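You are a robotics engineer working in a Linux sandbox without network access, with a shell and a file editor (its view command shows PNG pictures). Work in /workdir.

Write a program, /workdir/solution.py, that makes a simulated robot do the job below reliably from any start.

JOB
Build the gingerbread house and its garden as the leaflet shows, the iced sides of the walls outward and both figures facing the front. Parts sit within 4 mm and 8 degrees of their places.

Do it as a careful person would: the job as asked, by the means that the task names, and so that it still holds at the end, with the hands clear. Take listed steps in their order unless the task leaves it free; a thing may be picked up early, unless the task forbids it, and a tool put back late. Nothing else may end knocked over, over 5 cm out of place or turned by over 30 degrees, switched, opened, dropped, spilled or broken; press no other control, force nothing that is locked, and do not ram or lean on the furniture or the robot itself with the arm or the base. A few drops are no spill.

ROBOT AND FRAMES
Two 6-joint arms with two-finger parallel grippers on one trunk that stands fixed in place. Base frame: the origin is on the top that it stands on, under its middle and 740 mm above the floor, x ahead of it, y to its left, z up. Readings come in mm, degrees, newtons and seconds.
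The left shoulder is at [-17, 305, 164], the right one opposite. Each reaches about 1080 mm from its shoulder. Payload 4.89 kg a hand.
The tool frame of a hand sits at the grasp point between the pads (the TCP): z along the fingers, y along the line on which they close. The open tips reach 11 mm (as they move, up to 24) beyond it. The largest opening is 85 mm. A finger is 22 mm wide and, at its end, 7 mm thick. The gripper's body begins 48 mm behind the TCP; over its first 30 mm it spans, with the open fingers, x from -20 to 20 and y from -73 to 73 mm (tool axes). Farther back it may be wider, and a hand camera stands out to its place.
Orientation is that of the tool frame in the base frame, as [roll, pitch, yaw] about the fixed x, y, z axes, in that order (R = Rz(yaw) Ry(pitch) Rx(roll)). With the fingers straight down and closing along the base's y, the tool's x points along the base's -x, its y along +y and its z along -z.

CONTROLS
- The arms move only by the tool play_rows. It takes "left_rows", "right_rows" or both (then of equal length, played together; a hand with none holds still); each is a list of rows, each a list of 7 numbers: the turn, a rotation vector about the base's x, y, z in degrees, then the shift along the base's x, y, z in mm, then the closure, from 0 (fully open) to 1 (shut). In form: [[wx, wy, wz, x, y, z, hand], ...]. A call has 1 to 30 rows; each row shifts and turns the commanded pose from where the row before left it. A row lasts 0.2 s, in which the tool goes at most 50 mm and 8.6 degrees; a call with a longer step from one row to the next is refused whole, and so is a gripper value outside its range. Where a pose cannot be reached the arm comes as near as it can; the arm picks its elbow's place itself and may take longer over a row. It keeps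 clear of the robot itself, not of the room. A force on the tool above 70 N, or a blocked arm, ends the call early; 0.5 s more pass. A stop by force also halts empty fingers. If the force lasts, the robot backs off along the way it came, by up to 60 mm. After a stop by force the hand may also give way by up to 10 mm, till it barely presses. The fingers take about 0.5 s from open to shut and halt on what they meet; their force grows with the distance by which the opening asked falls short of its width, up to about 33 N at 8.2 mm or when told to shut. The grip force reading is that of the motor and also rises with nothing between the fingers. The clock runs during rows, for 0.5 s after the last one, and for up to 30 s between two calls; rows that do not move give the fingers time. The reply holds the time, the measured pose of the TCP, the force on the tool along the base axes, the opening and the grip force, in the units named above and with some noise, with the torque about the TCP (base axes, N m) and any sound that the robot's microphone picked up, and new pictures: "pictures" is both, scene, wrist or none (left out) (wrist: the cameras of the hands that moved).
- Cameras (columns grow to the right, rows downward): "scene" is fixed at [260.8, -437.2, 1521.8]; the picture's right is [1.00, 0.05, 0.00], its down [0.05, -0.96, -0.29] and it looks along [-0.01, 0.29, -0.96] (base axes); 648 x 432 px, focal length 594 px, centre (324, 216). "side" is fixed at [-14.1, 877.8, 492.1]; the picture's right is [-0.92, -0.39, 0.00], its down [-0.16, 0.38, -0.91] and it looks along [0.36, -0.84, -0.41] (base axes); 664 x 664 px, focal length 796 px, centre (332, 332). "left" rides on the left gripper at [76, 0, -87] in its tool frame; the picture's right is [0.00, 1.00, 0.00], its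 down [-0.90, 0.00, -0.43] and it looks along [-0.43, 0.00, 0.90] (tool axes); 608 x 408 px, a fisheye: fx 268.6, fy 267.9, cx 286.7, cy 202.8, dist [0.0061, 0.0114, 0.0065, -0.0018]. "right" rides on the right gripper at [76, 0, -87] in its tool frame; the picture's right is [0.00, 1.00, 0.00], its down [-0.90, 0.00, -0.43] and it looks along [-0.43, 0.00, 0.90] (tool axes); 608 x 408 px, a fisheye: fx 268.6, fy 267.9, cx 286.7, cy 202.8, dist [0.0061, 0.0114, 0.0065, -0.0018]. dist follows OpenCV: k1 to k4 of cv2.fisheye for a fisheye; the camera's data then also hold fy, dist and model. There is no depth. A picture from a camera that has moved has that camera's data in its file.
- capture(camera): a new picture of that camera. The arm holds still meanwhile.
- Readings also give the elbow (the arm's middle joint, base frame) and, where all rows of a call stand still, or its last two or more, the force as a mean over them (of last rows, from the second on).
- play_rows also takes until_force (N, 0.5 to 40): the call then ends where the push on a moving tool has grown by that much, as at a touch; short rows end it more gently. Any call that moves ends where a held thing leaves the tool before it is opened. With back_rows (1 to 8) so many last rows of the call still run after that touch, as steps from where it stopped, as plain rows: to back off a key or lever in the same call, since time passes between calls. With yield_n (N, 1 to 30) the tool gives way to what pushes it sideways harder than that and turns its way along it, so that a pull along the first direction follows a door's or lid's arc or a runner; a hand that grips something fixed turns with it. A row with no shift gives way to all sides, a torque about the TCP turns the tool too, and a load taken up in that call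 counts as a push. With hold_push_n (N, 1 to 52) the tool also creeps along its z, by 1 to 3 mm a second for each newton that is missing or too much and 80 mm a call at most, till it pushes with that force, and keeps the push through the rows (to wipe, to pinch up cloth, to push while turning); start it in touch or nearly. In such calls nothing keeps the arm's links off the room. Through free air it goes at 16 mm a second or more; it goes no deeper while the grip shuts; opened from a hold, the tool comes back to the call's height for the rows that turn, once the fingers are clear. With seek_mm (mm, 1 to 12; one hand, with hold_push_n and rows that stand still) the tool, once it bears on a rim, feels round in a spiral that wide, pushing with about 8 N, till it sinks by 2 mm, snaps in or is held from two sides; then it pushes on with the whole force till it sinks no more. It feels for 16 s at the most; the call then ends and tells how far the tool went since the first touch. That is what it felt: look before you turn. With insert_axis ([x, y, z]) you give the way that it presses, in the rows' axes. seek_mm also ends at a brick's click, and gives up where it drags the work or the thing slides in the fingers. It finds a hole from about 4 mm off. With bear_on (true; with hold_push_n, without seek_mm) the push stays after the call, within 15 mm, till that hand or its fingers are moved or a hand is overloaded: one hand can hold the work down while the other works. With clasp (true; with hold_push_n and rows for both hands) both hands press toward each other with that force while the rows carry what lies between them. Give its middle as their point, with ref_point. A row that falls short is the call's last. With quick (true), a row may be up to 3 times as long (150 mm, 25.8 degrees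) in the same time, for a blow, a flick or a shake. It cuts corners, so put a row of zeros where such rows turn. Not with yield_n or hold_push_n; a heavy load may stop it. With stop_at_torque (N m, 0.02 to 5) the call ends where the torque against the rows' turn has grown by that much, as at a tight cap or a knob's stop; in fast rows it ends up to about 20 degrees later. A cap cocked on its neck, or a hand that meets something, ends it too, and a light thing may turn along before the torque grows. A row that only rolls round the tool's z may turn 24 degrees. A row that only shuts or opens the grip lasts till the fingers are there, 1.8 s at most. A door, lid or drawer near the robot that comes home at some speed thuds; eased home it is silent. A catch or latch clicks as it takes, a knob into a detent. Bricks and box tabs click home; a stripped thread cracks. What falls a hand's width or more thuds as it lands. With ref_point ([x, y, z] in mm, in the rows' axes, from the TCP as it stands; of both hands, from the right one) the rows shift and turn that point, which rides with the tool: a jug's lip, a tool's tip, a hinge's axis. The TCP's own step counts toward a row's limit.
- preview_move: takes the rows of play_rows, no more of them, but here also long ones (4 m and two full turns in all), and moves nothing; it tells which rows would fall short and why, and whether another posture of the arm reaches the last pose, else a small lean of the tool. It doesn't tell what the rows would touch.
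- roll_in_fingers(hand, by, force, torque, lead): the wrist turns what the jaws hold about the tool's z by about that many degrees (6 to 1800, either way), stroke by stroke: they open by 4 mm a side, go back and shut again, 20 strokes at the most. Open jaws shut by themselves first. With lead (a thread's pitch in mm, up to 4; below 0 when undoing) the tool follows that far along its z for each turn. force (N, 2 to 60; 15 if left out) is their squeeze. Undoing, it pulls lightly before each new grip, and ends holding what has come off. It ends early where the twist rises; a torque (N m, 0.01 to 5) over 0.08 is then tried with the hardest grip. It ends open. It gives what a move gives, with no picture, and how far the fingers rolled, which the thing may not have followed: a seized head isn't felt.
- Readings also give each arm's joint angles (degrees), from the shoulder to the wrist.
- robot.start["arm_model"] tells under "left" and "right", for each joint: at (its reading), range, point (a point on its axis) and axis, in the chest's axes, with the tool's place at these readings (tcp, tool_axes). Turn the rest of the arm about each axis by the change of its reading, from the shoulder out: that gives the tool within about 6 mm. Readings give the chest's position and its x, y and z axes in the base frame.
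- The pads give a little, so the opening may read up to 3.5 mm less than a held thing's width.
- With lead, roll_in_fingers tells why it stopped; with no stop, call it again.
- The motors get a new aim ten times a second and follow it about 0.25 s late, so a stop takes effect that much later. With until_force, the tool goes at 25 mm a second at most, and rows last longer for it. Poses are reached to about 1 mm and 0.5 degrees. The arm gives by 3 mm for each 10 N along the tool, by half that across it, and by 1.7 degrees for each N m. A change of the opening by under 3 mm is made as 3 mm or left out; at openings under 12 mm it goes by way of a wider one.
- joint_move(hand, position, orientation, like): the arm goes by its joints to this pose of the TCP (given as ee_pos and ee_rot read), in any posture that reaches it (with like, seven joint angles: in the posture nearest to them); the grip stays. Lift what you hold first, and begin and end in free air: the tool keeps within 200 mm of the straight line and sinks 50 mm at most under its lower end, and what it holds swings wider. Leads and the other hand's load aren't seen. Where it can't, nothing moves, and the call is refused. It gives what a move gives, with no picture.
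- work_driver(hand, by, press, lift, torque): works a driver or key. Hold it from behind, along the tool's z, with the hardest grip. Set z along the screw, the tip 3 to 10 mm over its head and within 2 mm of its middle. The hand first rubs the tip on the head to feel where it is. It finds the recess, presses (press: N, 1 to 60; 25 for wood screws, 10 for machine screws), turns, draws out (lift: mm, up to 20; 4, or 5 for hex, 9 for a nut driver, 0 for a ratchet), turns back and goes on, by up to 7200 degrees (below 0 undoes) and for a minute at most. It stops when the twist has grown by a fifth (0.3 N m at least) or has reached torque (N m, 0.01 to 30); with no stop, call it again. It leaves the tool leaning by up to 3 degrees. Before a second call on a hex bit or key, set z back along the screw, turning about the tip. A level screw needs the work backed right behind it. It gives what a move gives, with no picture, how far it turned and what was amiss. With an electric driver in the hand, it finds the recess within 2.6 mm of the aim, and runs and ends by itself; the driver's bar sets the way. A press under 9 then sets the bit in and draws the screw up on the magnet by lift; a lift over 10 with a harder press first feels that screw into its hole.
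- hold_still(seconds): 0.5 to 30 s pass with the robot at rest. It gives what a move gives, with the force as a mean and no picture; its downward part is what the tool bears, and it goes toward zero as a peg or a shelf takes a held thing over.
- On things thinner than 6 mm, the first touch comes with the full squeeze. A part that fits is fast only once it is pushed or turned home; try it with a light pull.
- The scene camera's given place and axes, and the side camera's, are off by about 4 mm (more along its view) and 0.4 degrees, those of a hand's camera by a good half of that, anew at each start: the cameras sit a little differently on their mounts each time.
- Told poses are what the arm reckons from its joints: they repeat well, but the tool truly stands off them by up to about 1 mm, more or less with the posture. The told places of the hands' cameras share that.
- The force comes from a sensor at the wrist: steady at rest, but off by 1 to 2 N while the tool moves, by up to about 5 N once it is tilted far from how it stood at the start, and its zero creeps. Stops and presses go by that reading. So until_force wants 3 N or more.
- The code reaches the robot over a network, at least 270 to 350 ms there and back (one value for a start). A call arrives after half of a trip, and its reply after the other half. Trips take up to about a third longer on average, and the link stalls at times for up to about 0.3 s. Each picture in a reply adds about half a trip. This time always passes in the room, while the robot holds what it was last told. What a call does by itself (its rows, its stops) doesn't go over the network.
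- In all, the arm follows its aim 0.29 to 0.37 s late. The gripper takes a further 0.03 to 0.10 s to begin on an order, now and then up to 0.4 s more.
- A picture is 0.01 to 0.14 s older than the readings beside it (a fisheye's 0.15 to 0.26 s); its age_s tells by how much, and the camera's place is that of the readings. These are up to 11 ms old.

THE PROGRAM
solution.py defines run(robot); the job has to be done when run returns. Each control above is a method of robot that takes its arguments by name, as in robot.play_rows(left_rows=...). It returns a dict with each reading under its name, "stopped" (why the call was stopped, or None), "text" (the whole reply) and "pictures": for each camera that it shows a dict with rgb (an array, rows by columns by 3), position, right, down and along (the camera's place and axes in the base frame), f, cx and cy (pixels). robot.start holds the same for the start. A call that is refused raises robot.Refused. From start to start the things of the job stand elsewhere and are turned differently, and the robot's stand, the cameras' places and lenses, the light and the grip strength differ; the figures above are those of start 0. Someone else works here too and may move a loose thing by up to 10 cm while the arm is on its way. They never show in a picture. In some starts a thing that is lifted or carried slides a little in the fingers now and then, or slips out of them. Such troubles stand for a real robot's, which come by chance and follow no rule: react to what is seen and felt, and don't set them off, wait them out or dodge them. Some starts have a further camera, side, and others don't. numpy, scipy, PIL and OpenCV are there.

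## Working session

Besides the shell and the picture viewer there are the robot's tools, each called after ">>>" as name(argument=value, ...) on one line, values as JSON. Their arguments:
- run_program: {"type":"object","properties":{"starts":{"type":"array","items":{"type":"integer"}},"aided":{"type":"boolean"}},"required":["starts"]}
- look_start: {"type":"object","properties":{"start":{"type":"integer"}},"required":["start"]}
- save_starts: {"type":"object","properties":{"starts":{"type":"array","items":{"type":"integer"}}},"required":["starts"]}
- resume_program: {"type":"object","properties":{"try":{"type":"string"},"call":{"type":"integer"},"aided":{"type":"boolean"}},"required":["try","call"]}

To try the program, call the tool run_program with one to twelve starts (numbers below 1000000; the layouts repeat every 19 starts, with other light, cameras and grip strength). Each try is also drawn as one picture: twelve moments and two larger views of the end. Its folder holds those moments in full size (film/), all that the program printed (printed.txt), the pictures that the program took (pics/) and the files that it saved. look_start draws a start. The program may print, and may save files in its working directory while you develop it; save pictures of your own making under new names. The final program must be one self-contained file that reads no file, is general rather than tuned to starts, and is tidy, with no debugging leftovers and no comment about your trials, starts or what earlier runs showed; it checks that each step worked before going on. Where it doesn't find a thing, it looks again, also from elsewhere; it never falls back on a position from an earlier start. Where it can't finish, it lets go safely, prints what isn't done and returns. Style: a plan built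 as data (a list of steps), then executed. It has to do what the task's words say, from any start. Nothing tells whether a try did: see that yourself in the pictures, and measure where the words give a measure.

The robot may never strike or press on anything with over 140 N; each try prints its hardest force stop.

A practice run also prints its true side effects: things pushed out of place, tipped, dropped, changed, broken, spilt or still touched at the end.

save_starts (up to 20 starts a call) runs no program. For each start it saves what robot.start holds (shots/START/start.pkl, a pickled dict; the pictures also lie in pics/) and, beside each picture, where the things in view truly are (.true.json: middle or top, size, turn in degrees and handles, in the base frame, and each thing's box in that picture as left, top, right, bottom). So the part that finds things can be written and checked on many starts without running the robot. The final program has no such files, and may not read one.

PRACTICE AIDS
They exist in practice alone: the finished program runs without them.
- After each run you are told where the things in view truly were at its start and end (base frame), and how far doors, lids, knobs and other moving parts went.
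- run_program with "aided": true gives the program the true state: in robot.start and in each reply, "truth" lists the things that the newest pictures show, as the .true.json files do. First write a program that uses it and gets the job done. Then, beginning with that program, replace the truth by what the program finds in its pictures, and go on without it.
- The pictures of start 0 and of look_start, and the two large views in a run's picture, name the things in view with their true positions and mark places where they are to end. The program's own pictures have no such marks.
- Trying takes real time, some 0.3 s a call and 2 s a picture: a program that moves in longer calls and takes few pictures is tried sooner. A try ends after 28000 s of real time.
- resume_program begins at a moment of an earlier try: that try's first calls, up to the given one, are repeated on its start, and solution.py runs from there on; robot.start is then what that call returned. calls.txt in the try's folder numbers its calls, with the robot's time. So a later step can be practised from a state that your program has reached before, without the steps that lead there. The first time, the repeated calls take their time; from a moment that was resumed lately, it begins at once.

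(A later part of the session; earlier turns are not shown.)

```bash
cd /workdir; cat src/30_vision.py src/35_search.py
```

```text
# ----------------------------------------------------------------------------
# Vision: the shapes are drawn as a camera should see them and fitted to its edges
# ----------------------------------------------------------------------------


class Body:
    """A shape, or a mere frame, at a pose that is given in its parent or else in the base frame."""

    def __init__(self, name, shape=None, local=None, parent=None, kind=None):
        self.name, self.shape, self.local, self.parent, self.kind = name, shape, local, parent, kind

    @property
    def world(self):
        return self.parent.world @ self.local if self.parent else self.local

    def chain(self):
        return [self, *(self.parent.chain() if self.parent else ())]

    def put(self, world, parent=None):
        self.local, self.parent = inv(parent.world) @ world if parent else world, parent


class View:
    """A picture from a hand's camera. `balls` stand for the robot, which hides a part of the scene."""

    def __init__(self, picture, hand, mount, balls):
        self.rgb = np.asarray(picture["rgb"], np.float32)
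        self.focal = np.array([picture["f"], picture.get("fy", picture["f"])])
        self.centre = np.array([picture["cx"], picture["cy"]])
        self.fisheye = picture.get("model") == "fisheye"
        self.distortion = np.r_[np.asarray(picture.get("dist", np.zeros(4)))[::-1], 1.0]
        self.hand, self.mount = hand, mount
        self.robot_depth = self.depth_of(balls)

    @property
    def camera(self):
        return self.hand.local @ self.mount.local

    def depth_of(self, balls):
        image = np.full(self.rgb.shape[:2], 1e5, np.float32)
        eye, axis = self.camera[:3, 3], self.camera[:3, 2]
        turn = np.arange(12)[:, None] * np.pi / 6
        for ball in balls[np.argsort(-norm(balls[:, :3] - eye))]:
            distance, ray = norm(ball[:3] - eye), unit(ball[:3] - eye)
            if distance > 1.3 * ball[3] and ray @ axis > 0.2:
                side = unit(np.cross(ray, axis + 1e-3))
                rim = np.cos(turn) * side + np.sin(turn) * np.cross(ray, side)
                outline = self.project(eye + 100 * (ray + rim * math.tan(math.asin(ball[3] / distance))))
                cv2.fillConvexPoly(image, np.round(outline).astype(np.int32), float(distance - ball[3]))
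        return image

    def project(self, points):
        q = apply(inv(self.camera), points)
        if self.fisheye:
            radius = np.maximum(norm(q[..., :2]), 1e-9)
            angle = np.minimum(np.arctan2(radius, q[..., 2]), 1.5)
            scale = angle * np.polyval(self.distortion, angle ** 2) / radius
        else:
            scale = 1 / np.maximum(q[..., 2], 1.0)
        return self.centre + self.focal * q[..., :2] * scale[..., None]

    def rays(self, pixels):
        q = (np.asarray(pixels, float) - self.centre) / self.focal
        radius = np.maximum(norm(q), 1e-9)
        angle = np.arctan(radius)
        for _ in range(6 if self.fisheye else 0):
            angle = radius / np.polyval(self.distortion, angle ** 2)
        rays = np.concatenate([q * (np.sin(angle) / radius)[..., None], np.cos(angle)[..., None]], -1)
        return rays @ self.camera[:3, :3].T

    def shows(self, pixels, border=3):
        height, width = self.rgb.shape[:2]
        inside = np.all((pixels > border) & (pixels < np.array([width, height]) - 1 - border), axis=-1)
        return inside & (norm((pixels - self.centre) / self.focal) < 1.1) if self.fisheye else inside

    def colours(self, pixels):
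        """The picture at a two-dimensional array of pixel positions."""
        pixels = pixels.astype(np.float32)
        return cv2.remap(self.rgb, pixels[..., 0], pixels[..., 1], cv2.INTER_LINEAR, borderMode=cv2.BORDER_REPLICATE)

    def draw(self, bodies, pixels):
        """Expected colour and depth at these pixels, and whether the robot shows there."""
        rays, origin = self.rays(pixels).reshape(-1, 3), self.camera[:3, 3]
        depth = np.where(rays[:, 2] < -0.1, origin[2] / np.maximum(-rays[:, 2], 0.1), 1e4)
        colour = np.where(depth[:, None] < 1e4, WOOD, ROOM).astype(float)
        for body in bodies:
            T = body.world
            d, normal, c = body.shape.cast(apply(inv(T), origin), rays @ T[:3, :3])
            nearer = d < depth
            depth[nearer] = d[nearer]
            colour[nearer] = c[nearer] * np.clip(0.64 + 0.48 * normal[nearer] @ T[2, :3], 0.5, 1.0)[:, None]
        size = pixels.shape[:-1]
        return colour.reshape(*size, 3), depth.reshape(size), look_up(self.robot_depth, pixels) < depth.reshape(size)


def look_up(image, pixels):
    column, row = np.moveaxis(np.round(pixels).astype(int), -1, 0)
    return image[np.clip(row, 0, image.shape[0] - 1), np.clip(column, 0, image.shape[1] - 1)]


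OPPONENT = np.array([[0.13, 0.13, 0.13], [1.0, -1.0, 0.0], [0.0, 1.0, -1.0]]).T
HALF_PIXELS = np.arange(-5, 6) * 0.5
WINDOW = np.exp(-0.5 * (HALF_PIXELS / 1.5) ** 2)


class Edges:
    """Points on those edges of a body that should show in a view, each with its expected colour step."""

    def __init__(self, view, body, bodies, spacing=4.0):
        self.view, self.body = view, body
        shape, T = body.shape, body.world
        eye = apply(inv(T), view.camera[:3, 3])
        facing = np.einsum("esk,ek->es", shape.sides, eye - shape.ends[:, 0]) > 0
        sharp = np.einsum("ek,ek->e", shape.sides[:, 0], shape.sides[:, 1]) < 0.9
        chosen = np.flatnonzero((facing[:, 0] != facing[:, 1]) | (facing.all(1) & sharp))
        ends = view.project(apply(T, shape.ends[chosen]))
        counts = np.floor(np.minimum(norm(ends[:, 1] - ends[:, 0]), 600) / spacing + 0.6).astype(int)
        self.edge = np.repeat(chosen, counts)
        self.fraction = np.concatenate([[], *((np.arange(n) + 0.5) / max(n, 1) for n in counts)])
        span = shape.ends[self.edge, 1] - shape.ends[self.edge, 0]
        self.points, self.tangents = shape.ends[self.edge, 0] + self.fraction[:, None] * span, unit(span)
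        self.keep(view.shows(self.locate()[0]))

        _, depth, _ = view.draw(bodies, self.locate()[0])
        self.keep(depth > norm(self.points - eye) - 1.0)
        pixels, normals = self.locate()
        across = np.arange(-6, 7) * 0.5 + 0.25
        colour, _, hidden = view.draw(bodies, pixels[:, None] + across[:-1, None] * normals[:, None])
        steps = np.diff(colour @ OPPONENT, axis=1) / (colour.mean((1, 2))[:, None, None] + 25)
        own = norm(steps[:, 5])
        blur = np.exp(-0.5 * ((HALF_PIXELS[:, None] - HALF_PIXELS) / 0.7) ** 2)
        pattern = np.einsum("ij,njc->nic", blur / blur[5].sum(), steps) * WINDOW[:, None]
        strength = np.sqrt((pattern ** 2).sum((1, 2)))
        good = (own > 0.05) & (strength > 0.018) & ~hidden.any(1)
        self.keep(good)
        self.pattern, self.strength = (pattern / np.maximum(strength, 1e-9)[:, None, None])[good], strength[good]
        self.targets = self.normals = self.weights = None

    def keep(self, mask):
        self.points, self.tangents = self.points[mask], self.tangents[mask]
        self.edge, self.fraction = self.edge[mask], self.fraction[mask]

    def locate(self):
        T = self.body.world
        pixels = self.view.project(apply(T, self.points))
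        along = unit(self.view.project(apply(T, self.points + 0.2 * self.tangents)) - pixels)
        return pixels, along[:, ::-1] * [-1, 1]

    def match(self, reach):
        """Looks across each edge, up to reach pixels, for the expected colour step."""
        pixels, normals = self.locate()
        self.targets, self.normals, self.weights = pixels, normals, np.zeros(len(pixels))
        if not len(pixels):
            return
        half = int(round(2 * reach)) + 1
        across = np.arange(-half - 6, half + 6) * 0.5 + 0.25
        line = pixels[:, None] + across[:, None] * normals[:, None]
        along = normals[:, None, ::-1] * [1, -1]
        colour = sum(self.view.colours(line + k * along) for k in (-1, 0, 1)) / 3
        slide = np.lib.stride_tricks.sliding_window_view
        steps = slide(np.diff(colour @ OPPONENT, axis=1), 11, axis=1) * WINDOW
        steps = steps / (slide(colour.mean(2), 12, axis=1).mean(2) + 25)[..., None, None]
        response = np.einsum("nsck,nkc->ns", steps, self.pattern)
        likeness = response / np.sqrt((steps ** 2).sum((2, 3)) + 1e-5)
        contrast = np.minimum(response / self.strength[:, None], 1.0)
        offsets = np.arange(-half, half + 1) * 0.5
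        peak = np.zeros(response.shape, bool)
        peak[:, 1:-1] = (response[:, 1:-1] >= response[:, :-2]) & (response[:, 1:-1] > response[:, 2:])
        quality = np.where(peak & (contrast > 0.2) & (likeness > 0.5), np.sqrt(np.abs(contrast)) * likeness ** 2, 0)
        best = np.clip((quality * np.exp(-0.5 * (offsets / reach) ** 2)).argmax(1), 1, 2 * half - 1)
        rows = np.arange(len(best))
        before, at, after = (response[rows, best + k] for k in (-1, 0, 1))
        fine = np.clip(0.5 * (before - after) / np.minimum(before - 2 * at + after, -1e-9), -0.5, 0.5)
        self.targets = pixels + (offsets[best] + 0.5 * fine)[:, None] * normals
        self.weights = quality[rows, best] * np.minimum(self.strength / 0.05, 1.0)

    def misses(self):
        return ((self.locate()[0] - self.targets) * self.normals).sum(1)

    def slopes(self):
        """How the misses change with a twist of each frame that carries the body or the camera."""
        points = apply(self.body.world, self.points)
        here = self.view.project(points)
        gradient = np.stack([((self.view.project(points + 0.1 * axis) - here) * self.normals).sum(1) / 0.1
                             for axis in np.eye(3)], axis=1)
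        links = [(link, link.world, 1) for link in self.body.chain()]
        links += [(self.view.hand, self.view.hand.local, -1), (self.view.mount, self.view.camera, -1)]
        result = []
        for link, frame, sign in links:
            g = sign * gradient @ frame[:3, :3]
            result.append((link, np.c_[g, np.radians(np.cross(apply(inv(frame), points), g))]))
        return result

    def agreement(self):
        """The weight of the points that lie on a matching edge, and that of all."""
        worth = np.minimum(self.strength / 0.05, 1.0)
        return (worth * (self.weights > 0) * np.exp(-0.5 * (self.misses() / 0.9) ** 2)).sum(), worth.sum()


@dataclass(frozen=True)
class Match:
    """How many of a body's edge points were found in the pictures, and how many were expected."""
    found: float
    expected: float

    @property
    def share(self):
        return self.found / (self.expected + 3)

    @property
    def good(self):
        return self.share > 0.5

    @property
    def missing(self):
        return self.expected > 15 and self.share < 0.4


def fit(views, bodies, shown, play, reaches=(7, 4, 2.5, 1.5), spacing=4.0):
    """Moves the frames in `play` till the edges of the `shown` bodies lie on those of the pictures.

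    `play` gives for each frame how far it may be off in each of its own six directions. Returns a match
    for each shown body."""
    start = {link: link.local for link in play}
    column = {link: slice(6 * i, 6 * i + 6) for i, link in enumerate(play)}
    spread = np.maximum(np.concatenate([[], *play.values()]), 1e-4)
    groups = []
    for stage, reach in enumerate(reaches):
        if stage in (0, len(reaches) - 2):
            groups = [Edges(view, body, bodies, spacing) for view in views for body in shown]
        for edges in groups:
            edges.match(reach)
        slopes = [np.zeros((len(edges.points), len(spread))) for edges in groups]
        for edges, J in zip(groups, slopes):
            for link, slope in edges.slopes():
                if link in play:
                    J[:, column[link]] += slope
        for scale in (0.6 * reach, 0.35 * reach, 0.25 * reach) if play else ():
            away = np.concatenate([twist_of(inv(start[link]) @ link.local) for link in play])
            normal, pull = np.diag(spread ** -2.0), -away / spread ** 2
            for edges, J in zip(groups, slopes):
                misses = edges.misses()
                weights = edges.weights / (1 + (misses / scale) ** 2) ** 2
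                normal += J.T @ (J * weights[:, None])
                pull -= J.T @ (weights * misses)
            change = np.linalg.solve(normal, pull)
            for link in play:
                link.local = link.local @ twisted(change[column[link]])
    return {body: Match(*np.sum([edges.agreement() for edges in groups if edges.body is body], axis=0)) for body in shown}


# ----------------------------------------------------------------------------
# Search: a thing is sought where the pictures show its colours and the known things don't explain them
# ----------------------------------------------------------------------------

WORK_AREA = np.array([[40.0, -620.0], [680.0, 720.0]])


def tones(rgb):
    """Brightness and two measures of hue, scaled so that like colours lie within about 1 of each other."""
    return np.log(np.asarray(rgb, np.float32) + 30) @ np.float32([[0.9, 6, 3], [0.9, -6, 3], [0.9, 0, -6]])


def commonest(samples):
    samples = samples[::len(samples) // 300 + 1]
    return samples[np.exp(-norm(samples[:, None] - samples) ** 2 * 3).sum(1).argmax()]


class Evidence:
    """How the colours of a picture differ from those of the known bodies, its colour cast aside."""

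    def __init__(self, view, bodies):
        height, width = view.rgb.shape[:2]
        pixels = np.stack(np.meshgrid(np.arange(0.5, width, 2), np.arange(0.5, height, 2)), -1)
        drawn, depth, hidden = view.draw(bodies, pixels)
        ground = view.camera[:2, 3] + view.rays(pixels)[..., :2] * depth[..., None]
        usable = ~hidden & view.shows(pixels) & ((ground > WORK_AREA[0]) & (ground < WORK_AREA[1])).all(-1)
        expected, seen = tones(drawn), tones(view.colours(pixels))
        areas = [(drawn == colour).all(-1) & usable for colour in (WOOD, TEAL, SNOW)]
        casts = [(area, commonest((seen - expected)[area])) for area in areas if np.count_nonzero(area) > 200]
        lit = expected + (np.mean([cast for _, cast in casts], axis=0) if casts else 0)
        for area, cast in casts:
            lit[area] = expected[area] + cast
        self.expected, lit, depth = (cv2.resize(image, (width, height), interpolation=cv2.INTER_NEAREST)
                                     for image in (expected, lit, depth))
        self.view, self.depth = view, np.minimum(depth + 8, view.robot_depth)
        seen = tones(cv2.GaussianBlur(view.rgb, (0, 0), 0.6))
        changes = np.array([seen - np.roll(lit, shift, (0, 1)) for shift in ((0, 0), (2, 0), (-2, 0), (0, 2), (0, -2))])
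        self.change = unit(changes[0]) * norm(changes).min(0)[..., None]

    def at(self, points, colour):
        """How much the picture speaks for a new thing of this colour at the points, and whether it shows them."""
        pixels = self.view.project(points)
        shown = self.view.shows(pixels) & (norm(points - self.view.camera[:3, 3]) < look_up(self.depth, pixels))
        change, wanted = look_up(self.change, pixels), tones(colour) - look_up(self.expected, pixels)
        size = np.clip(2 * (norm(change) - 0.3) / (norm(wanted) + 0.2), 0, 1)
        cosine = np.maximum((unit(change) * unit(wanted)).sum(-1), 0)
        return (size * (1.25 * cosine ** 4 - 0.25) - 0.3) * shown, shown


def family_of(body, bodies):
    return [body, *(other for other in bodies if body in other.chain()[1:])]


def skin(family, count=130):
    """Points, colours and signs: on the upper side of these bodies, and round them, where the colour should end."""
    random = np.random.default_rng(0)
    T, shape = family[0].world, family[0].shape

    def seen_through(targets, rays):
        origins = targets - 400 * rays
        casts = [body.shape.cast(apply(inv(body.world), origins), rays @ body.world[:3, :3]) for body in family]
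        depths, _, colours = map(np.array, zip(*casts))
        first, index = depths.argmin(0), np.arange(len(rays))
        return depths[first, index] - 400, colours[first, index]

    inner = random.uniform(shape.low - 2, shape.high + 2, (2 * count, 3))
    rim = random.normal(random.choice(shape.balls[:, :3], 4 * count), 1 + shape.radius / 40)
    targets = apply(T, random.permutation(np.concatenate([inner, rim])))
    rays = unit(random.normal([0, 0, -1], [0.3, 0.3, 0], targets.shape))
    depths, colours = seen_through(targets, rays)
    hit = np.flatnonzero(depths < np.inf)[:count]
    points, colours = targets[hit] + depths[hit, None] * rays[hit], colours[hit]

    around = apply(T, random.choice(shape.balls[:, :3], 20 * count))
    around += (6 + shape.radius / 20) * unit(random.normal(0, [1, 1, 0], around.shape))
    for ray in unit([(0.3, 0, -1), (-0.3, 0, -1), (0, 0.3, -1), (0, -0.3, -1)]):
        around = around[np.isinf(seen_through(around, np.tile(ray, (len(around), 1)))[0])]
    around = around[:2 * count // 3]
    colours = np.concatenate([colours, colours[norm(around[:, None] - points).argmin(1)]])
    return np.concatenate([points, around]), colours, np.repeat([1, -1], [len(points), len(around)])


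def candidates(evidence, body, bodies, rests, yaws, area, count):
    """The likeliest poses of the body: one of its resting poses, turned, and shifted to a point of the area."""
    pitch = float(np.clip(body.shape.radius / 18, 2.5, 9))
    margin = int(2 * body.shape.radius / pitch) + 6
    xs, ys = (np.arange(-margin, int((high - low) / pitch) + 1 + margin) * pitch + low for low, high in area.T)
    grid = np.stack([*np.meshgrid(xs, ys, indexing="ij"), np.zeros((len(xs), len(ys)))], -1)

    @functools.cache
    def plan_view(level, colour):
        values, shown = np.sum([e.at(grid + level * pitch * UP, colour) for e in evidence], axis=0)
        return (values / (shown + 0.3)).astype(np.float32)

    found = []
    for rest in rests:
        body.put(rest)
        points, colours, signs = skin(family_of(body, bodies))
        for yaw in np.arange(*yaws, 6 if body.shape.radius > 60 else 12):
            cells = np.round(apply(pose(yaw=yaw), points) / pitch).astype(int)
            score = sum(sign * plan_view(k, tuple(colour))[margin + i:i - margin, margin + j:j - margin]
                        for (i, j, k), colour, sign in zip(cells, colours, signs)) / len(cells)
            for _ in range(3):
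                i, j = np.unravel_index(score.argmax(), score.shape)
                found.append((score[i, j], pose(xs[margin + i], ys[margin + j], yaw=yaw) @ rest))
                score[max(i - 8, 0):i + 9, max(j - 8, 0):j + 9] = -9
    best = []
    for score, T in sorted(found, key=lambda item: -item[0]):
        if len(best) < count and not any(body.shape.alike(T, other, 12, 25) for other in best):
            best.append(T)
    return best


def search(views, bodies, body, rests, play, yaws=(0, 360), area=WORK_AREA, count=6):
    """Puts the body where it fits the pictures best, if it fits well anywhere. Returns whether it does."""
    family = family_of(body, bodies)
    known = [other for other in bodies if other not in family]
    evidence = [Evidence(view, known) for view in views]
    before = body.local, body.parent

    def tried(T):
        body.put(T)
        match = fit(views, known + family, family, {body: play}, (9, 6, 4, 2.5, 1.5))[body]
        points, colours, signs = skin(family)
        values, shown = np.sum([e.at(points[signs > 0], colours[signs > 0]) for e in evidence], axis=(0, 2))
        return match.share + 0.7 * values / (shown + 10), body.local

    results = sorted(map(tried, candidates(evidence, body, bodies, rests, yaws, area, count)), key=lambda r: -r[0])
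    score, T = max([results[0], *(tried(T) for _, T in results[:2])], key=lambda result: result[0])
    body.local, body.parent = (T, None) if score > 0.6 else before
    return score > 0.6
```

```bash
cd /workdir; cat src/40_robot.py src/50_arm.py
```

```text
# ----------------------------------------------------------------------------
# The robot: kinematics, and rows of (x, y, z, radius) balls that stand for its parts
# ----------------------------------------------------------------------------

SHOULDER = np.array([60.0, 420.0, 164.0])
UPPER_ARM, FOREARM, WRIST_OFFSET, WRIST_LINK, HAND_LENGTH = 425.0, 392.0, 134.0, 100.0, 242.0
JOINT_LOW = np.array([-160.0, -85.0, 20.0, -55.0, 22.0, -168.0])
JOINT_HIGH = np.array([160.0, 100.0, 161.0, 262.0, 158.0, 168.0])
CAMERA_MOUNT = pose(76, 0, -87.4, -25.5, 0, 90)
PARKS = np.array([(-58.0, -26, 102, 76, 90, -58), (0, -40, 95, 55, 90, 0), (70, -25, 75, 50, 90, 0)])
WIDE_OPEN, AJAR = 85.0, 23.0


def about(axis, degrees):
    """A stack of rotation matrices about one axis."""
    c, s = np.cos(np.radians(degrees)), np.sin(np.radians(degrees))
    R = np.tile(np.eye(3), (len(c), 1, 1))
    i, j = (axis + 1) % 3, (axis + 2) % 3
    R[:, i, i], R[:, i, j], R[:, j, i], R[:, j, j] = c, -s, s, c
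    return R


def joints_at(side, tools):
    """Joint angles for a stack of tool poses; not a number where a pose is out of reach."""
    mirror = np.diag([1.0, side, 1.0, 1.0])
    tools = mirror @ np.reshape(tools, (-1, 4, 4)) @ mirror
    wrist = tools[:, :3, 3] - HAND_LENGTH * tools[:, :3, 2] - SHOULDER
    with np.errstate(invalid="ignore"):
        swing = np.degrees(np.arctan2(wrist[:, 1], wrist[:, 0]) + np.arcsin(WRIST_OFFSET / norm(wrist[:, :2])))
        swing = (swing + 180) % 360 - 180
        back = about(2, -swing)
        R, wrist = back @ tools[:, :3, :3], np.einsum("kij,kj->ki", back, wrist)
        lean, bend = np.degrees(np.arctan2(-R[:, 0, 2], -R[:, 2, 2])), np.degrees(np.arccos(-R[:, 1, 2]))
        wrist = wrist - WRIST_LINK * about(1, lean)[:, :, 0]
        elbow = np.arccos((wrist[:, 0] ** 2 + wrist[:, 2] ** 2 - UPPER_ARM ** 2 - FOREARM ** 2) / (2 * UPPER_ARM * FOREARM))
        lift = np.arctan2(wrist[:, 0], wrist[:, 2]) - np.arctan2(FOREARM * np.sin(elbow), UPPER_ARM + FOREARM * np.cos(elbow))
        rest = about(0, 90 - bend) @ about(1, -lean) @ R @ FINGERS_DOWN[:3, :3]
        lift, elbow, roll = np.degrees([lift, elbow, np.arctan2(rest[:, 1, 0], rest[:, 0, 0])])
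        joints = np.stack([-swing, lift, elbow, lift + elbow - lean, bend, roll], axis=1)
        joints[~((joints > JOINT_LOW) & (joints < JOINT_HIGH)).all(1)] = np.nan
    return joints


def skeleton(side, joints):
    """The corner points of the arm, from its foot to its hand, and the tool's pose, for a stack of joint angles."""
    swing, lift, elbow, wrist, bend, roll = np.reshape(joints, (-1, 6)).T
    plane = about(2, -swing)
    across = plane[:, :, 1]
    leaned = plane @ about(1, lift + elbow - wrist)
    R = leaned @ about(0, bend - 90) @ about(2, roll) @ FINGERS_DOWN[:3, :3]
    links = [0 * across + SHOULDER * [1, 1, 0], 0 * across + SHOULDER * UP, -138 * across,
             UPPER_ARM * (plane @ about(1, lift))[:, :, 2], 131 * across,
             FOREARM * (plane @ about(1, lift + elbow))[:, :, 2], (7 - WRIST_OFFSET) * across,
             WRIST_LINK * leaned[:, :, 0], 115 * R[:, :, 2]]
    points = np.cumsum(np.stack(links, axis=1), axis=1)
    tools = np.tile(np.eye(4), (len(R), 1, 1))
    tools[:, :3, :3], tools[:, :3, 3] = R, points[:, -2] + HAND_LENGTH * R[:, :, 2]
    mirror = np.diag([1.0, side, 1.0, 1.0])
    return points * [1, side, 1], mirror @ tools @ mirror


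def rod(a, b, radius, count):
    return np.c_[np.linspace(a, b, count), np.full(count, radius)]


def carried(poses, balls):
    """The balls, riding with each of a stack of poses."""
    centres = balls[:, :3] @ np.swapaxes(poses[:, :3, :3], 1, 2) + poses[:, None, :3, 3]
    return np.concatenate([centres, np.broadcast_to(balls[:, 3:], (*centres.shape[:2], 1))], axis=2)


LINK_RADII = np.array([72.0, 72.0, 56.0, 68.0, 50.0, 52.0, 52.0, 46.0])
LINK_COUNTS = np.array([4, 4, 12, 4, 12, 4, 4, 5])
LINK_OF_BALL = np.repeat(np.arange(8), LINK_COUNTS)
ALONG_LINK = np.concatenate([np.linspace(0, 1, count) for count in LINK_COUNTS])[:, None]
MAST = np.concatenate([rod((-70, 0, 60), (45, 0, 60), 45, 5), rod((-30, 0, 90), (-180, 0, 800), 26, 28),
                       rod((-130, -40, 850), (-130, 40, 850), 75, 3)])


def link_balls(points):
    centres = points[:, LINK_OF_BALL] * (1 - ALONG_LINK) + points[:, LINK_OF_BALL + 1] * ALONG_LINK
    return np.concatenate([centres, np.broadcast_to(LINK_RADII[LINK_OF_BALL, None], (*centres.shape[:2], 1))], axis=2)


def closure_for(opening):
    return float(np.interp(opening, [0, 8.9, 25.1, 42.4, 85.2], [1, 0.9, 0.7, 0.5, 0]))


@functools.lru_cache(maxsize=32)
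def hand_balls(opening):
    """The gripper and its camera in the tool frame."""
    half, tip = opening / 2, finger_reach(opening)
    finger = [rod((x, half + 3.5, tip - 3.5), (x, half + 3.5, tip - 34), 3.6, 7) for x in (-7.7, -2.6, 2.6, 7.7)]
    knee = np.interp(opening, [9, 25, 85], [56.5, 59.5, 66]), np.interp(opening, [9, 25, 85], [-65, -70, -88])
    for x in (-1, 1):
        finger += [rod((3.5 * x, half + 7, tip - 12), (4 * x, half + 7, tip - 38), 6.5, 6),
                   rod((6 * x, half + 15, tip - 48), (6 * x, half + 24, tip - 51), 6.8, 3),
                   rod((6 * x, half + 26, tip - 55), (9 * x, *knee), 7.5, 8),
                   rod((12 * x, half + 8, tip - 47), (12 * x, 14, -58), 8.0, 5)]
    finger = np.concatenate(finger)
    return np.concatenate([finger, finger * [1, -1, 1, 1], rod((0, -48, -74), (0, 48, -74), 15, 2),
                           rod((0, -22, -72), (0, 22, -72), 24, 4), rod((0, 0, -108), (0, 0, -130), 42, 2),
                           rod((-38, 0, -94), (-38, 0, -112), 22, 2), rod((40, 0, -120), (68, 0, -112), 14, 3),
                           rod((78, -4, -99), (78, 4, -99), 22, 2)])


def hand_bulk(opening):
    """A coarse and generous cover of the same."""
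    return np.concatenate([rod((0, -opening / 2, -4), (0, opening / 2, -4), 27, 3), rod((0, -40, -62), (0, 40, -62), 38, 3),
                           rod((-15, 0, -105), (62, 0, -105), 42, 3)])


def room_among(balls, bodies, table=True, enough=30.0):
    """For each of a stack of sets of balls, the room that it keeps from the table and the bodies."""
    room = np.minimum((balls[..., 2] - balls[..., 3]).min(1), enough) if table else np.full(len(balls), enough)
    owner, balls = np.repeat(np.arange(len(balls)), balls.shape[1]), balls.reshape(-1, 4)

    def outside(points, box):
        return norm(np.maximum(np.maximum(box.low - points, points - box.high), 0))

    low = balls[:, 2] - balls[:, 3]
    for body in bodies:
        T = body.world
        index = np.flatnonzero(low < apply(T, body.shape.middle)[2] + body.shape.radius + enough)
        points = apply(inv(T), balls[index, :3])
        near = outside(points, body.shape) - balls[index, 3] < enough
        points, index = points[near], index[near]
        for solid in body.shape.solids if len(index) else ():
            if solid.hard:
                distance = outside(points, solid)
                near = np.flatnonzero(distance - balls[index, 3] < room[owner[index]])
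                beyond = (points[near] @ solid.planes[:, :3].T + solid.planes[:, 3]).max(1)
                np.minimum.at(room, owner[index[near]], np.maximum(distance[near], beyond) - balls[index[near], 3])
    return room


def room_between(these, those):
    """The same for two stacks of sets of balls."""
    offsets = these[:, :, None, :3] - those[:, None, :, :3]
    return (norm(offsets) - these[:, :, None, 3] - those[:, None, :, 3]).min((1, 2))


# ----------------------------------------------------------------------------
# An arm: its readings, its moves and its camera
# ----------------------------------------------------------------------------

TRAVEL_ROOM = 12.0
SELF_ROOM = 15.0
LOAD_ROOM = 6.0
JOINT_SPREAD = np.array([28.0, 20.0, 22.0, 28.0, 24.0, 40.0])


class Setback(Exception):
    """Something did not go as planned, so that the step has to be begun anew."""


def turns_between(tools):
    return Rotation.from_matrix(tools[1:, :3, :3] @ np.swapaxes(tools[:-1, :3, :3], 1, 2)).as_rotvec(degrees=True)


def efforts(tools, step, turn):
    """How many rows each stretch between successive poses needs."""
    return np.maximum(norm(np.diff(tools[:, :3, 3], axis=0)) / step, norm(turns_between(tools)) / turn)


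def straight(start, end, fractions):
    turn = Rotation.from_matrix(end[:3, :3] @ start[:3, :3].T).as_rotvec()
    tools = np.tile(start, (len(fractions), 1, 1))
    tools[:, :3, :3] = Rotation.from_rotvec(np.outer(fractions, turn)).as_matrix() @ start[:3, :3]
    tools[:, :3, 3] += np.outer(fractions, end[:3, 3] - start[:3, 3])
    return tools


def eased(effort):
    """The fractions of a move after each row, with a soft start and a soft end."""
    speeds = np.r_[0.25, 0.6, np.ones(max(math.ceil(effort - 1.7), 0)), 0.6, 0.25, 0.08, 0]
    return np.cumsum(speeds) / speeds.sum()


def facing(target, ray, distance, roll, above=12):
    """The tool pose whose camera sees the target along this ray, some degrees above the middle of its picture."""
    level = unit(np.cross(ray, [-0.01, 0.0, 1.0]))
    T = np.eye(4)
    T[:3] = np.c_[level, np.cross(ray, level), ray, target - distance * ray]
    return T @ pose(yaw=roll) @ pose(roll=-above) @ inv(CAMERA_MOUNT)


def explore(start, end, free, random):
    """Grows a tree of free stretches from either end till the two meet. Returns the corners of a way, or None."""
    def nearest(tree, joints):
        return min(tree, key=lambda way: norm((way[-1] - joints) / JOINT_SPREAD))

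    trees = [[start]], [[end]]
    for turn in range(400):
        aim = random.normal(start + random.uniform() * (end - start) - [0, 15, 5, 20, 0, 0], JOINT_SPREAD)
        way = nearest(trees[turn % 2], aim)
        stride = min(random.uniform(0.3, 1.5) / norm((aim - way[-1]) / JOINT_SPREAD), 1)
        corner = np.clip(way[-1] + stride * (aim - way[-1]), JOINT_LOW + 1, JOINT_HIGH - 1)
        if free(way[-1], corner):
            trees[turn % 2].append(way + [corner])
            other = nearest(trees[1 - turn % 2], corner)
            if free(corner, other[-1]):
                rest = (way + [corner] + other[::-1])[::-1 if turn % 2 else 1]
                corners = []
                while len(rest) > 1:
                    corners.append(rest[0])
                    rest = rest[next((k for k in range(len(rest) - 1, 1, -1) if free(rest[0], rest[k])), 1):]
                return corners + rest
    return None


class Arm:
    def __init__(self, robot, name, obstacles):
        self.robot, self.name, self.obstacles = robot, name, obstacles
        self.side = 1 if name == "left" else -1
        self.fixtures = np.concatenate([MAST, rod(SHOULDER * [1, -self.side, 0], SHOULDER * [1, -self.side, 1], 85, 5)])
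        self.mount = Body("mount", local=CAMERA_MOUNT)
        self.random = np.random.default_rng(0)
        self.other = self.load = None
        self.told, self.hand = np.eye(4), Body("hand", local=np.eye(4))
        self.read(robot.start)
        self.closure = closure_for(self.opening)

    @property
    def tool(self):
        """The tool's pose: the one that is told, with what the last pictures corrected."""
        return self.hand.local

    def assume(self, tool):
        """Gives the hand a new frame, so that earlier pictures keep theirs."""
        self.hand = Body("hand", local=tool)
        if self.load:
            self.load.parent = self.hand

    def read(self, reply):
        told = pose(*reply[f"{self.name}_ee_pos"], *reply[f"{self.name}_ee_rot"])
        self.assume(self.tool @ inv(self.told) @ told)
        self.told = told
        self.joints = np.delete(reply[f"{self.name}_joint angles"], 2)
        self.opening, self.force = reply[f"{self.name}_grip_width"], reply[f"{self.name}_grasp_force"]

    def balls(self):
        links = link_balls(skeleton(self.side, self.joints)[0])
        return np.concatenate([links[0], carried(self.tool[None], hand_balls(self.opening))[0]])

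    def bulk(self, joints, opening=None):
        """A cover of the arm, the hand and its load that no other part of the robot should enter."""
        points, tools = skeleton(self.side, joints)
        hand = hand_bulk(opening or self.opening)
        if self.load:
            outline = self.load.shape.balls[::len(self.load.shape.balls) // 16 + 1] + [0, 0, 0, 14]
            hand = np.concatenate([hand, carried(self.load.local[None], outline)[0]])
        return np.concatenate([link_balls(points)[:, LINK_OF_BALL > 0] + [0, 0, 0, SELF_ROOM], carried(tools, hand)], axis=1)

    def room_to_other(self, joints, other_joints):
        """For each of a stack of joint angles, the least room to the other arm in any of these postures."""
        return room_between(self.bulk(joints), self.other.bulk(other_joints).reshape(1, -1, 4))

    def room(self, joints, opening=None, ignore=(), alone=False):
        """The room that the arm keeps from everything, for a stack of joint angles.

        With `alone`, neither its load nor the other arm counts."""
        joints = np.reshape(joints, (-1, 6))
        room, valid = np.full(len(joints), -np.inf), ~np.isnan(joints).any(1)
        if not valid.any():
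            return room
        points, tools = skeleton(self.side, joints[valid])
        links, bulk, hand = link_balls(points), self.bulk(joints[valid], opening), hand_balls(opening or self.opening)
        others = self.fixtures
        if not alone:
            others = np.concatenate([others, self.other.bulk(self.other.joints)[0]])
            if self.load:
                hand = np.concatenate([hand, carried(self.load.local[None], self.load.shape.balls + [0, 0, 0, LOAD_ROOM])[0]])
        balls = np.concatenate([links[:, LINK_OF_BALL > 1], carried(tools, hand)], axis=1)
        bodies = [body for body in self.obstacles if body is not self.load and body not in ignore]
        hands = bulk[:, np.count_nonzero(LINK_OF_BALL):]
        wrist = np.concatenate([links[:, LINK_OF_BALL > 6], hands], axis=1)
        room[valid] = np.min([room_among(balls, bodies), room_between(bulk, others[None]),
                              room_between(wrist, links[:, LINK_OF_BALL < 3]) - SELF_ROOM,
                              room_between(hands, links[:, LINK_OF_BALL == 4]) - SELF_ROOM], axis=0)
        return room

    def play(self, tools, **options):
        """Takes the tool through these poses, one a row. Returns why it was stopped, if it was."""
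        tools = np.concatenate([self.tool[None], tools])
        rows = np.c_[turns_between(tools), np.diff(tools[:, :3, 3], axis=0), np.full(len(tools) - 1, self.closure)]
        for first in range(0, len(rows), 30):
            reply = self.robot.play_rows(**{f"{self.name}_rows": rows[first:first + 30].tolist()}, **options)
            self.read(reply)
            if self.load and self.force < 0.6:
                part = self.unload()
                self.obstacles.remove(part)
                raise Setback(f"the {part.name} has slipped out of the fingers")
            if reply["stopped"]:
                return reply["stopped"]
        return None

    def arrive(self, tools):
        stopped = self.play(tools)
        distance, angle = gap(self.tool, tools[-1])
        if stopped or distance > 4 or angle > 2:
            raise Setback(f"the {self.name} arm did not arrive ({stopped or 'it fell short'})")

    def move(self, goal, step=30.0):
        self.arrive(straight(self.tool, goal, eased(efforts(np.array([self.tool, goal]), step, 5.0)[0])))

    def feel(self, goals, force=4.0):
        """Goes slowly through the goals and stops at a touch. Returns whether there was one."""
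        corners = np.array([self.tool, *goals])
        counts = np.ceil(efforts(corners, 4.0, 2.5) + 1)
        tools = [straight(a, b, 1 - (1 - np.arange(1, count + 1) / count) ** 1.2) for a, b, count in zip(corners, goals, counts)]
        return self.play(np.concatenate(tools), until_force=force) is not None

    def grip(self, opening):
        self.closure = closure_for(opening)
        self.play(np.array([self.tool] * 3))

    def take(self, part):
        """Shuts the fingers on the part, a little farther each time till they hold it."""
        kind = part.kind
        for more in (0, 0, 0.05, 0.05, 0.8):
            self.grip(kind.width - kind.squeeze - more)
            if self.force > 3 and abs(self.opening - kind.width) < 3.5:
                part.put(part.world, self.hand)
                part.local[1, 3] = 0
                part.shape = kind.shape.squashed(part.local[1, :3], 0.03)
                self.load = part
                return
            self.grip(kind.width + 6)
        raise Setback(f"the fingers did not get hold of the {part.name}")

    def unload(self):
        part, self.load = self.load, None
        part.put(part.world)
        part.shape = part.kind.shape
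        return part

    def stretch(self, a, b):
        """Joint angles in small steps from a to b."""
        return np.linspace(a, b, int(efforts(skeleton(self.side, np.linspace(a, b, 9))[1], 9, 3).sum()) + 2)

    def route(self, end):
        """A free way to these joint angles, as a stack of joint angles, or None."""
        start_room, end_room = self.room([self.joints, end])
        if end_room < 0:
            return None

        def free(a, b):
            joints = self.stretch(a, b)
            needed = np.minimum(start_room + 0.3 * np.abs(joints - self.joints).max(1),
                                end_room + 0.3 * np.abs(joints - end).max(1)).clip(None, TRAVEL_ROOM + 2) - 2
            return all((self.room(joints[first::4]) > needed[first::4]).all() for first in (2, 0, 1, 3))

        goal = skeleton(self.side, end)[1][0]
        for up, down in ((0, 0), (50, 50), (110, 0), (0, 110), (110, 110), (200, 200)):
            middle = joints_at(self.side, [raised(self.told, up), raised(goal, down)])
            corners = [self.joints, *middle[~np.isnan(middle[:, 0])], end]
            if all(free(a, b) for a, b in zip(corners, corners[1:])):
                break
        else:
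            corners = explore(self.joints, end, free, self.random)
        return corners and np.concatenate([self.stretch(a, b) for a, b in zip(corners, corners[1:])])

    def follow(self, joints):
        """Goes along a way, the slower the less room it has."""
        room = np.convolve(np.pad(self.room(joints), 3, "edge"), np.ones(7) / 7, "valid")
        pace = np.interp(room[1:], [10, 28], [0.35, 1])
        effort = np.r_[0, np.cumsum(efforts(skeleton(self.side, joints)[1], 42, 7.5) / pace + 1e-6)]
        rows = np.stack([np.interp(eased(effort[-1]) * effort[-1], effort, q) for q in joints.T], axis=1)
        self.assume(self.told)
        self.arrive(skeleton(self.side, rows)[1])

    def parks_clear_of(self, other_joints):
        """The parking postures that leave the other arm room for these postures, the nearest first."""
        room = self.room_to_other(PARKS, other_joints)
        order = np.argsort(norm((PARKS - self.joints) / JOINT_SPREAD) - np.minimum(room, 40))
        return PARKS[order[room[order] > 0]]

    def park(self, other_joints=None):
        for park in self.parks_clear_of(self.other.joints if other_joints is None else other_joints):
            if (way := self.route(park)) is not None:
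                return self.follow(way)
        raise Setback(f"the {self.name} arm cannot make way")

    def claim(self, tools):
        """Sends the other arm off if it is in the way of these poses."""
        joints = joints_at(self.side, tools)
        joints = joints[~np.isnan(joints[:, 0])]
        if len(joints) and self.room_to_other(joints, self.other.joints).min() < TRAVEL_ROOM:
            self.other.park(joints)

    def travel(self, goal):
        """Goes to the goal through free air. The other arm makes way if it has to."""
        end = joints_at(self.side, goal)[0]
        self.claim(goal)
        way = self.route(end)
        for park in () if np.isnan(end[0]) else self.other.parks_clear_of(end):
            if way is None and (aside := self.other.route(park)) is not None:
                self.other.follow(aside)
                way = self.route(end)
        if way is None:
            raise Setback(f"there is no free way for the {self.name} arm")
        self.follow(way)

    def look(self):
        picture = self.robot.capture(camera=self.name)["pictures"][self.name]
        return View(picture, self.hand, self.mount, np.concatenate([self.balls(), self.other.balls(), MAST]))
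```

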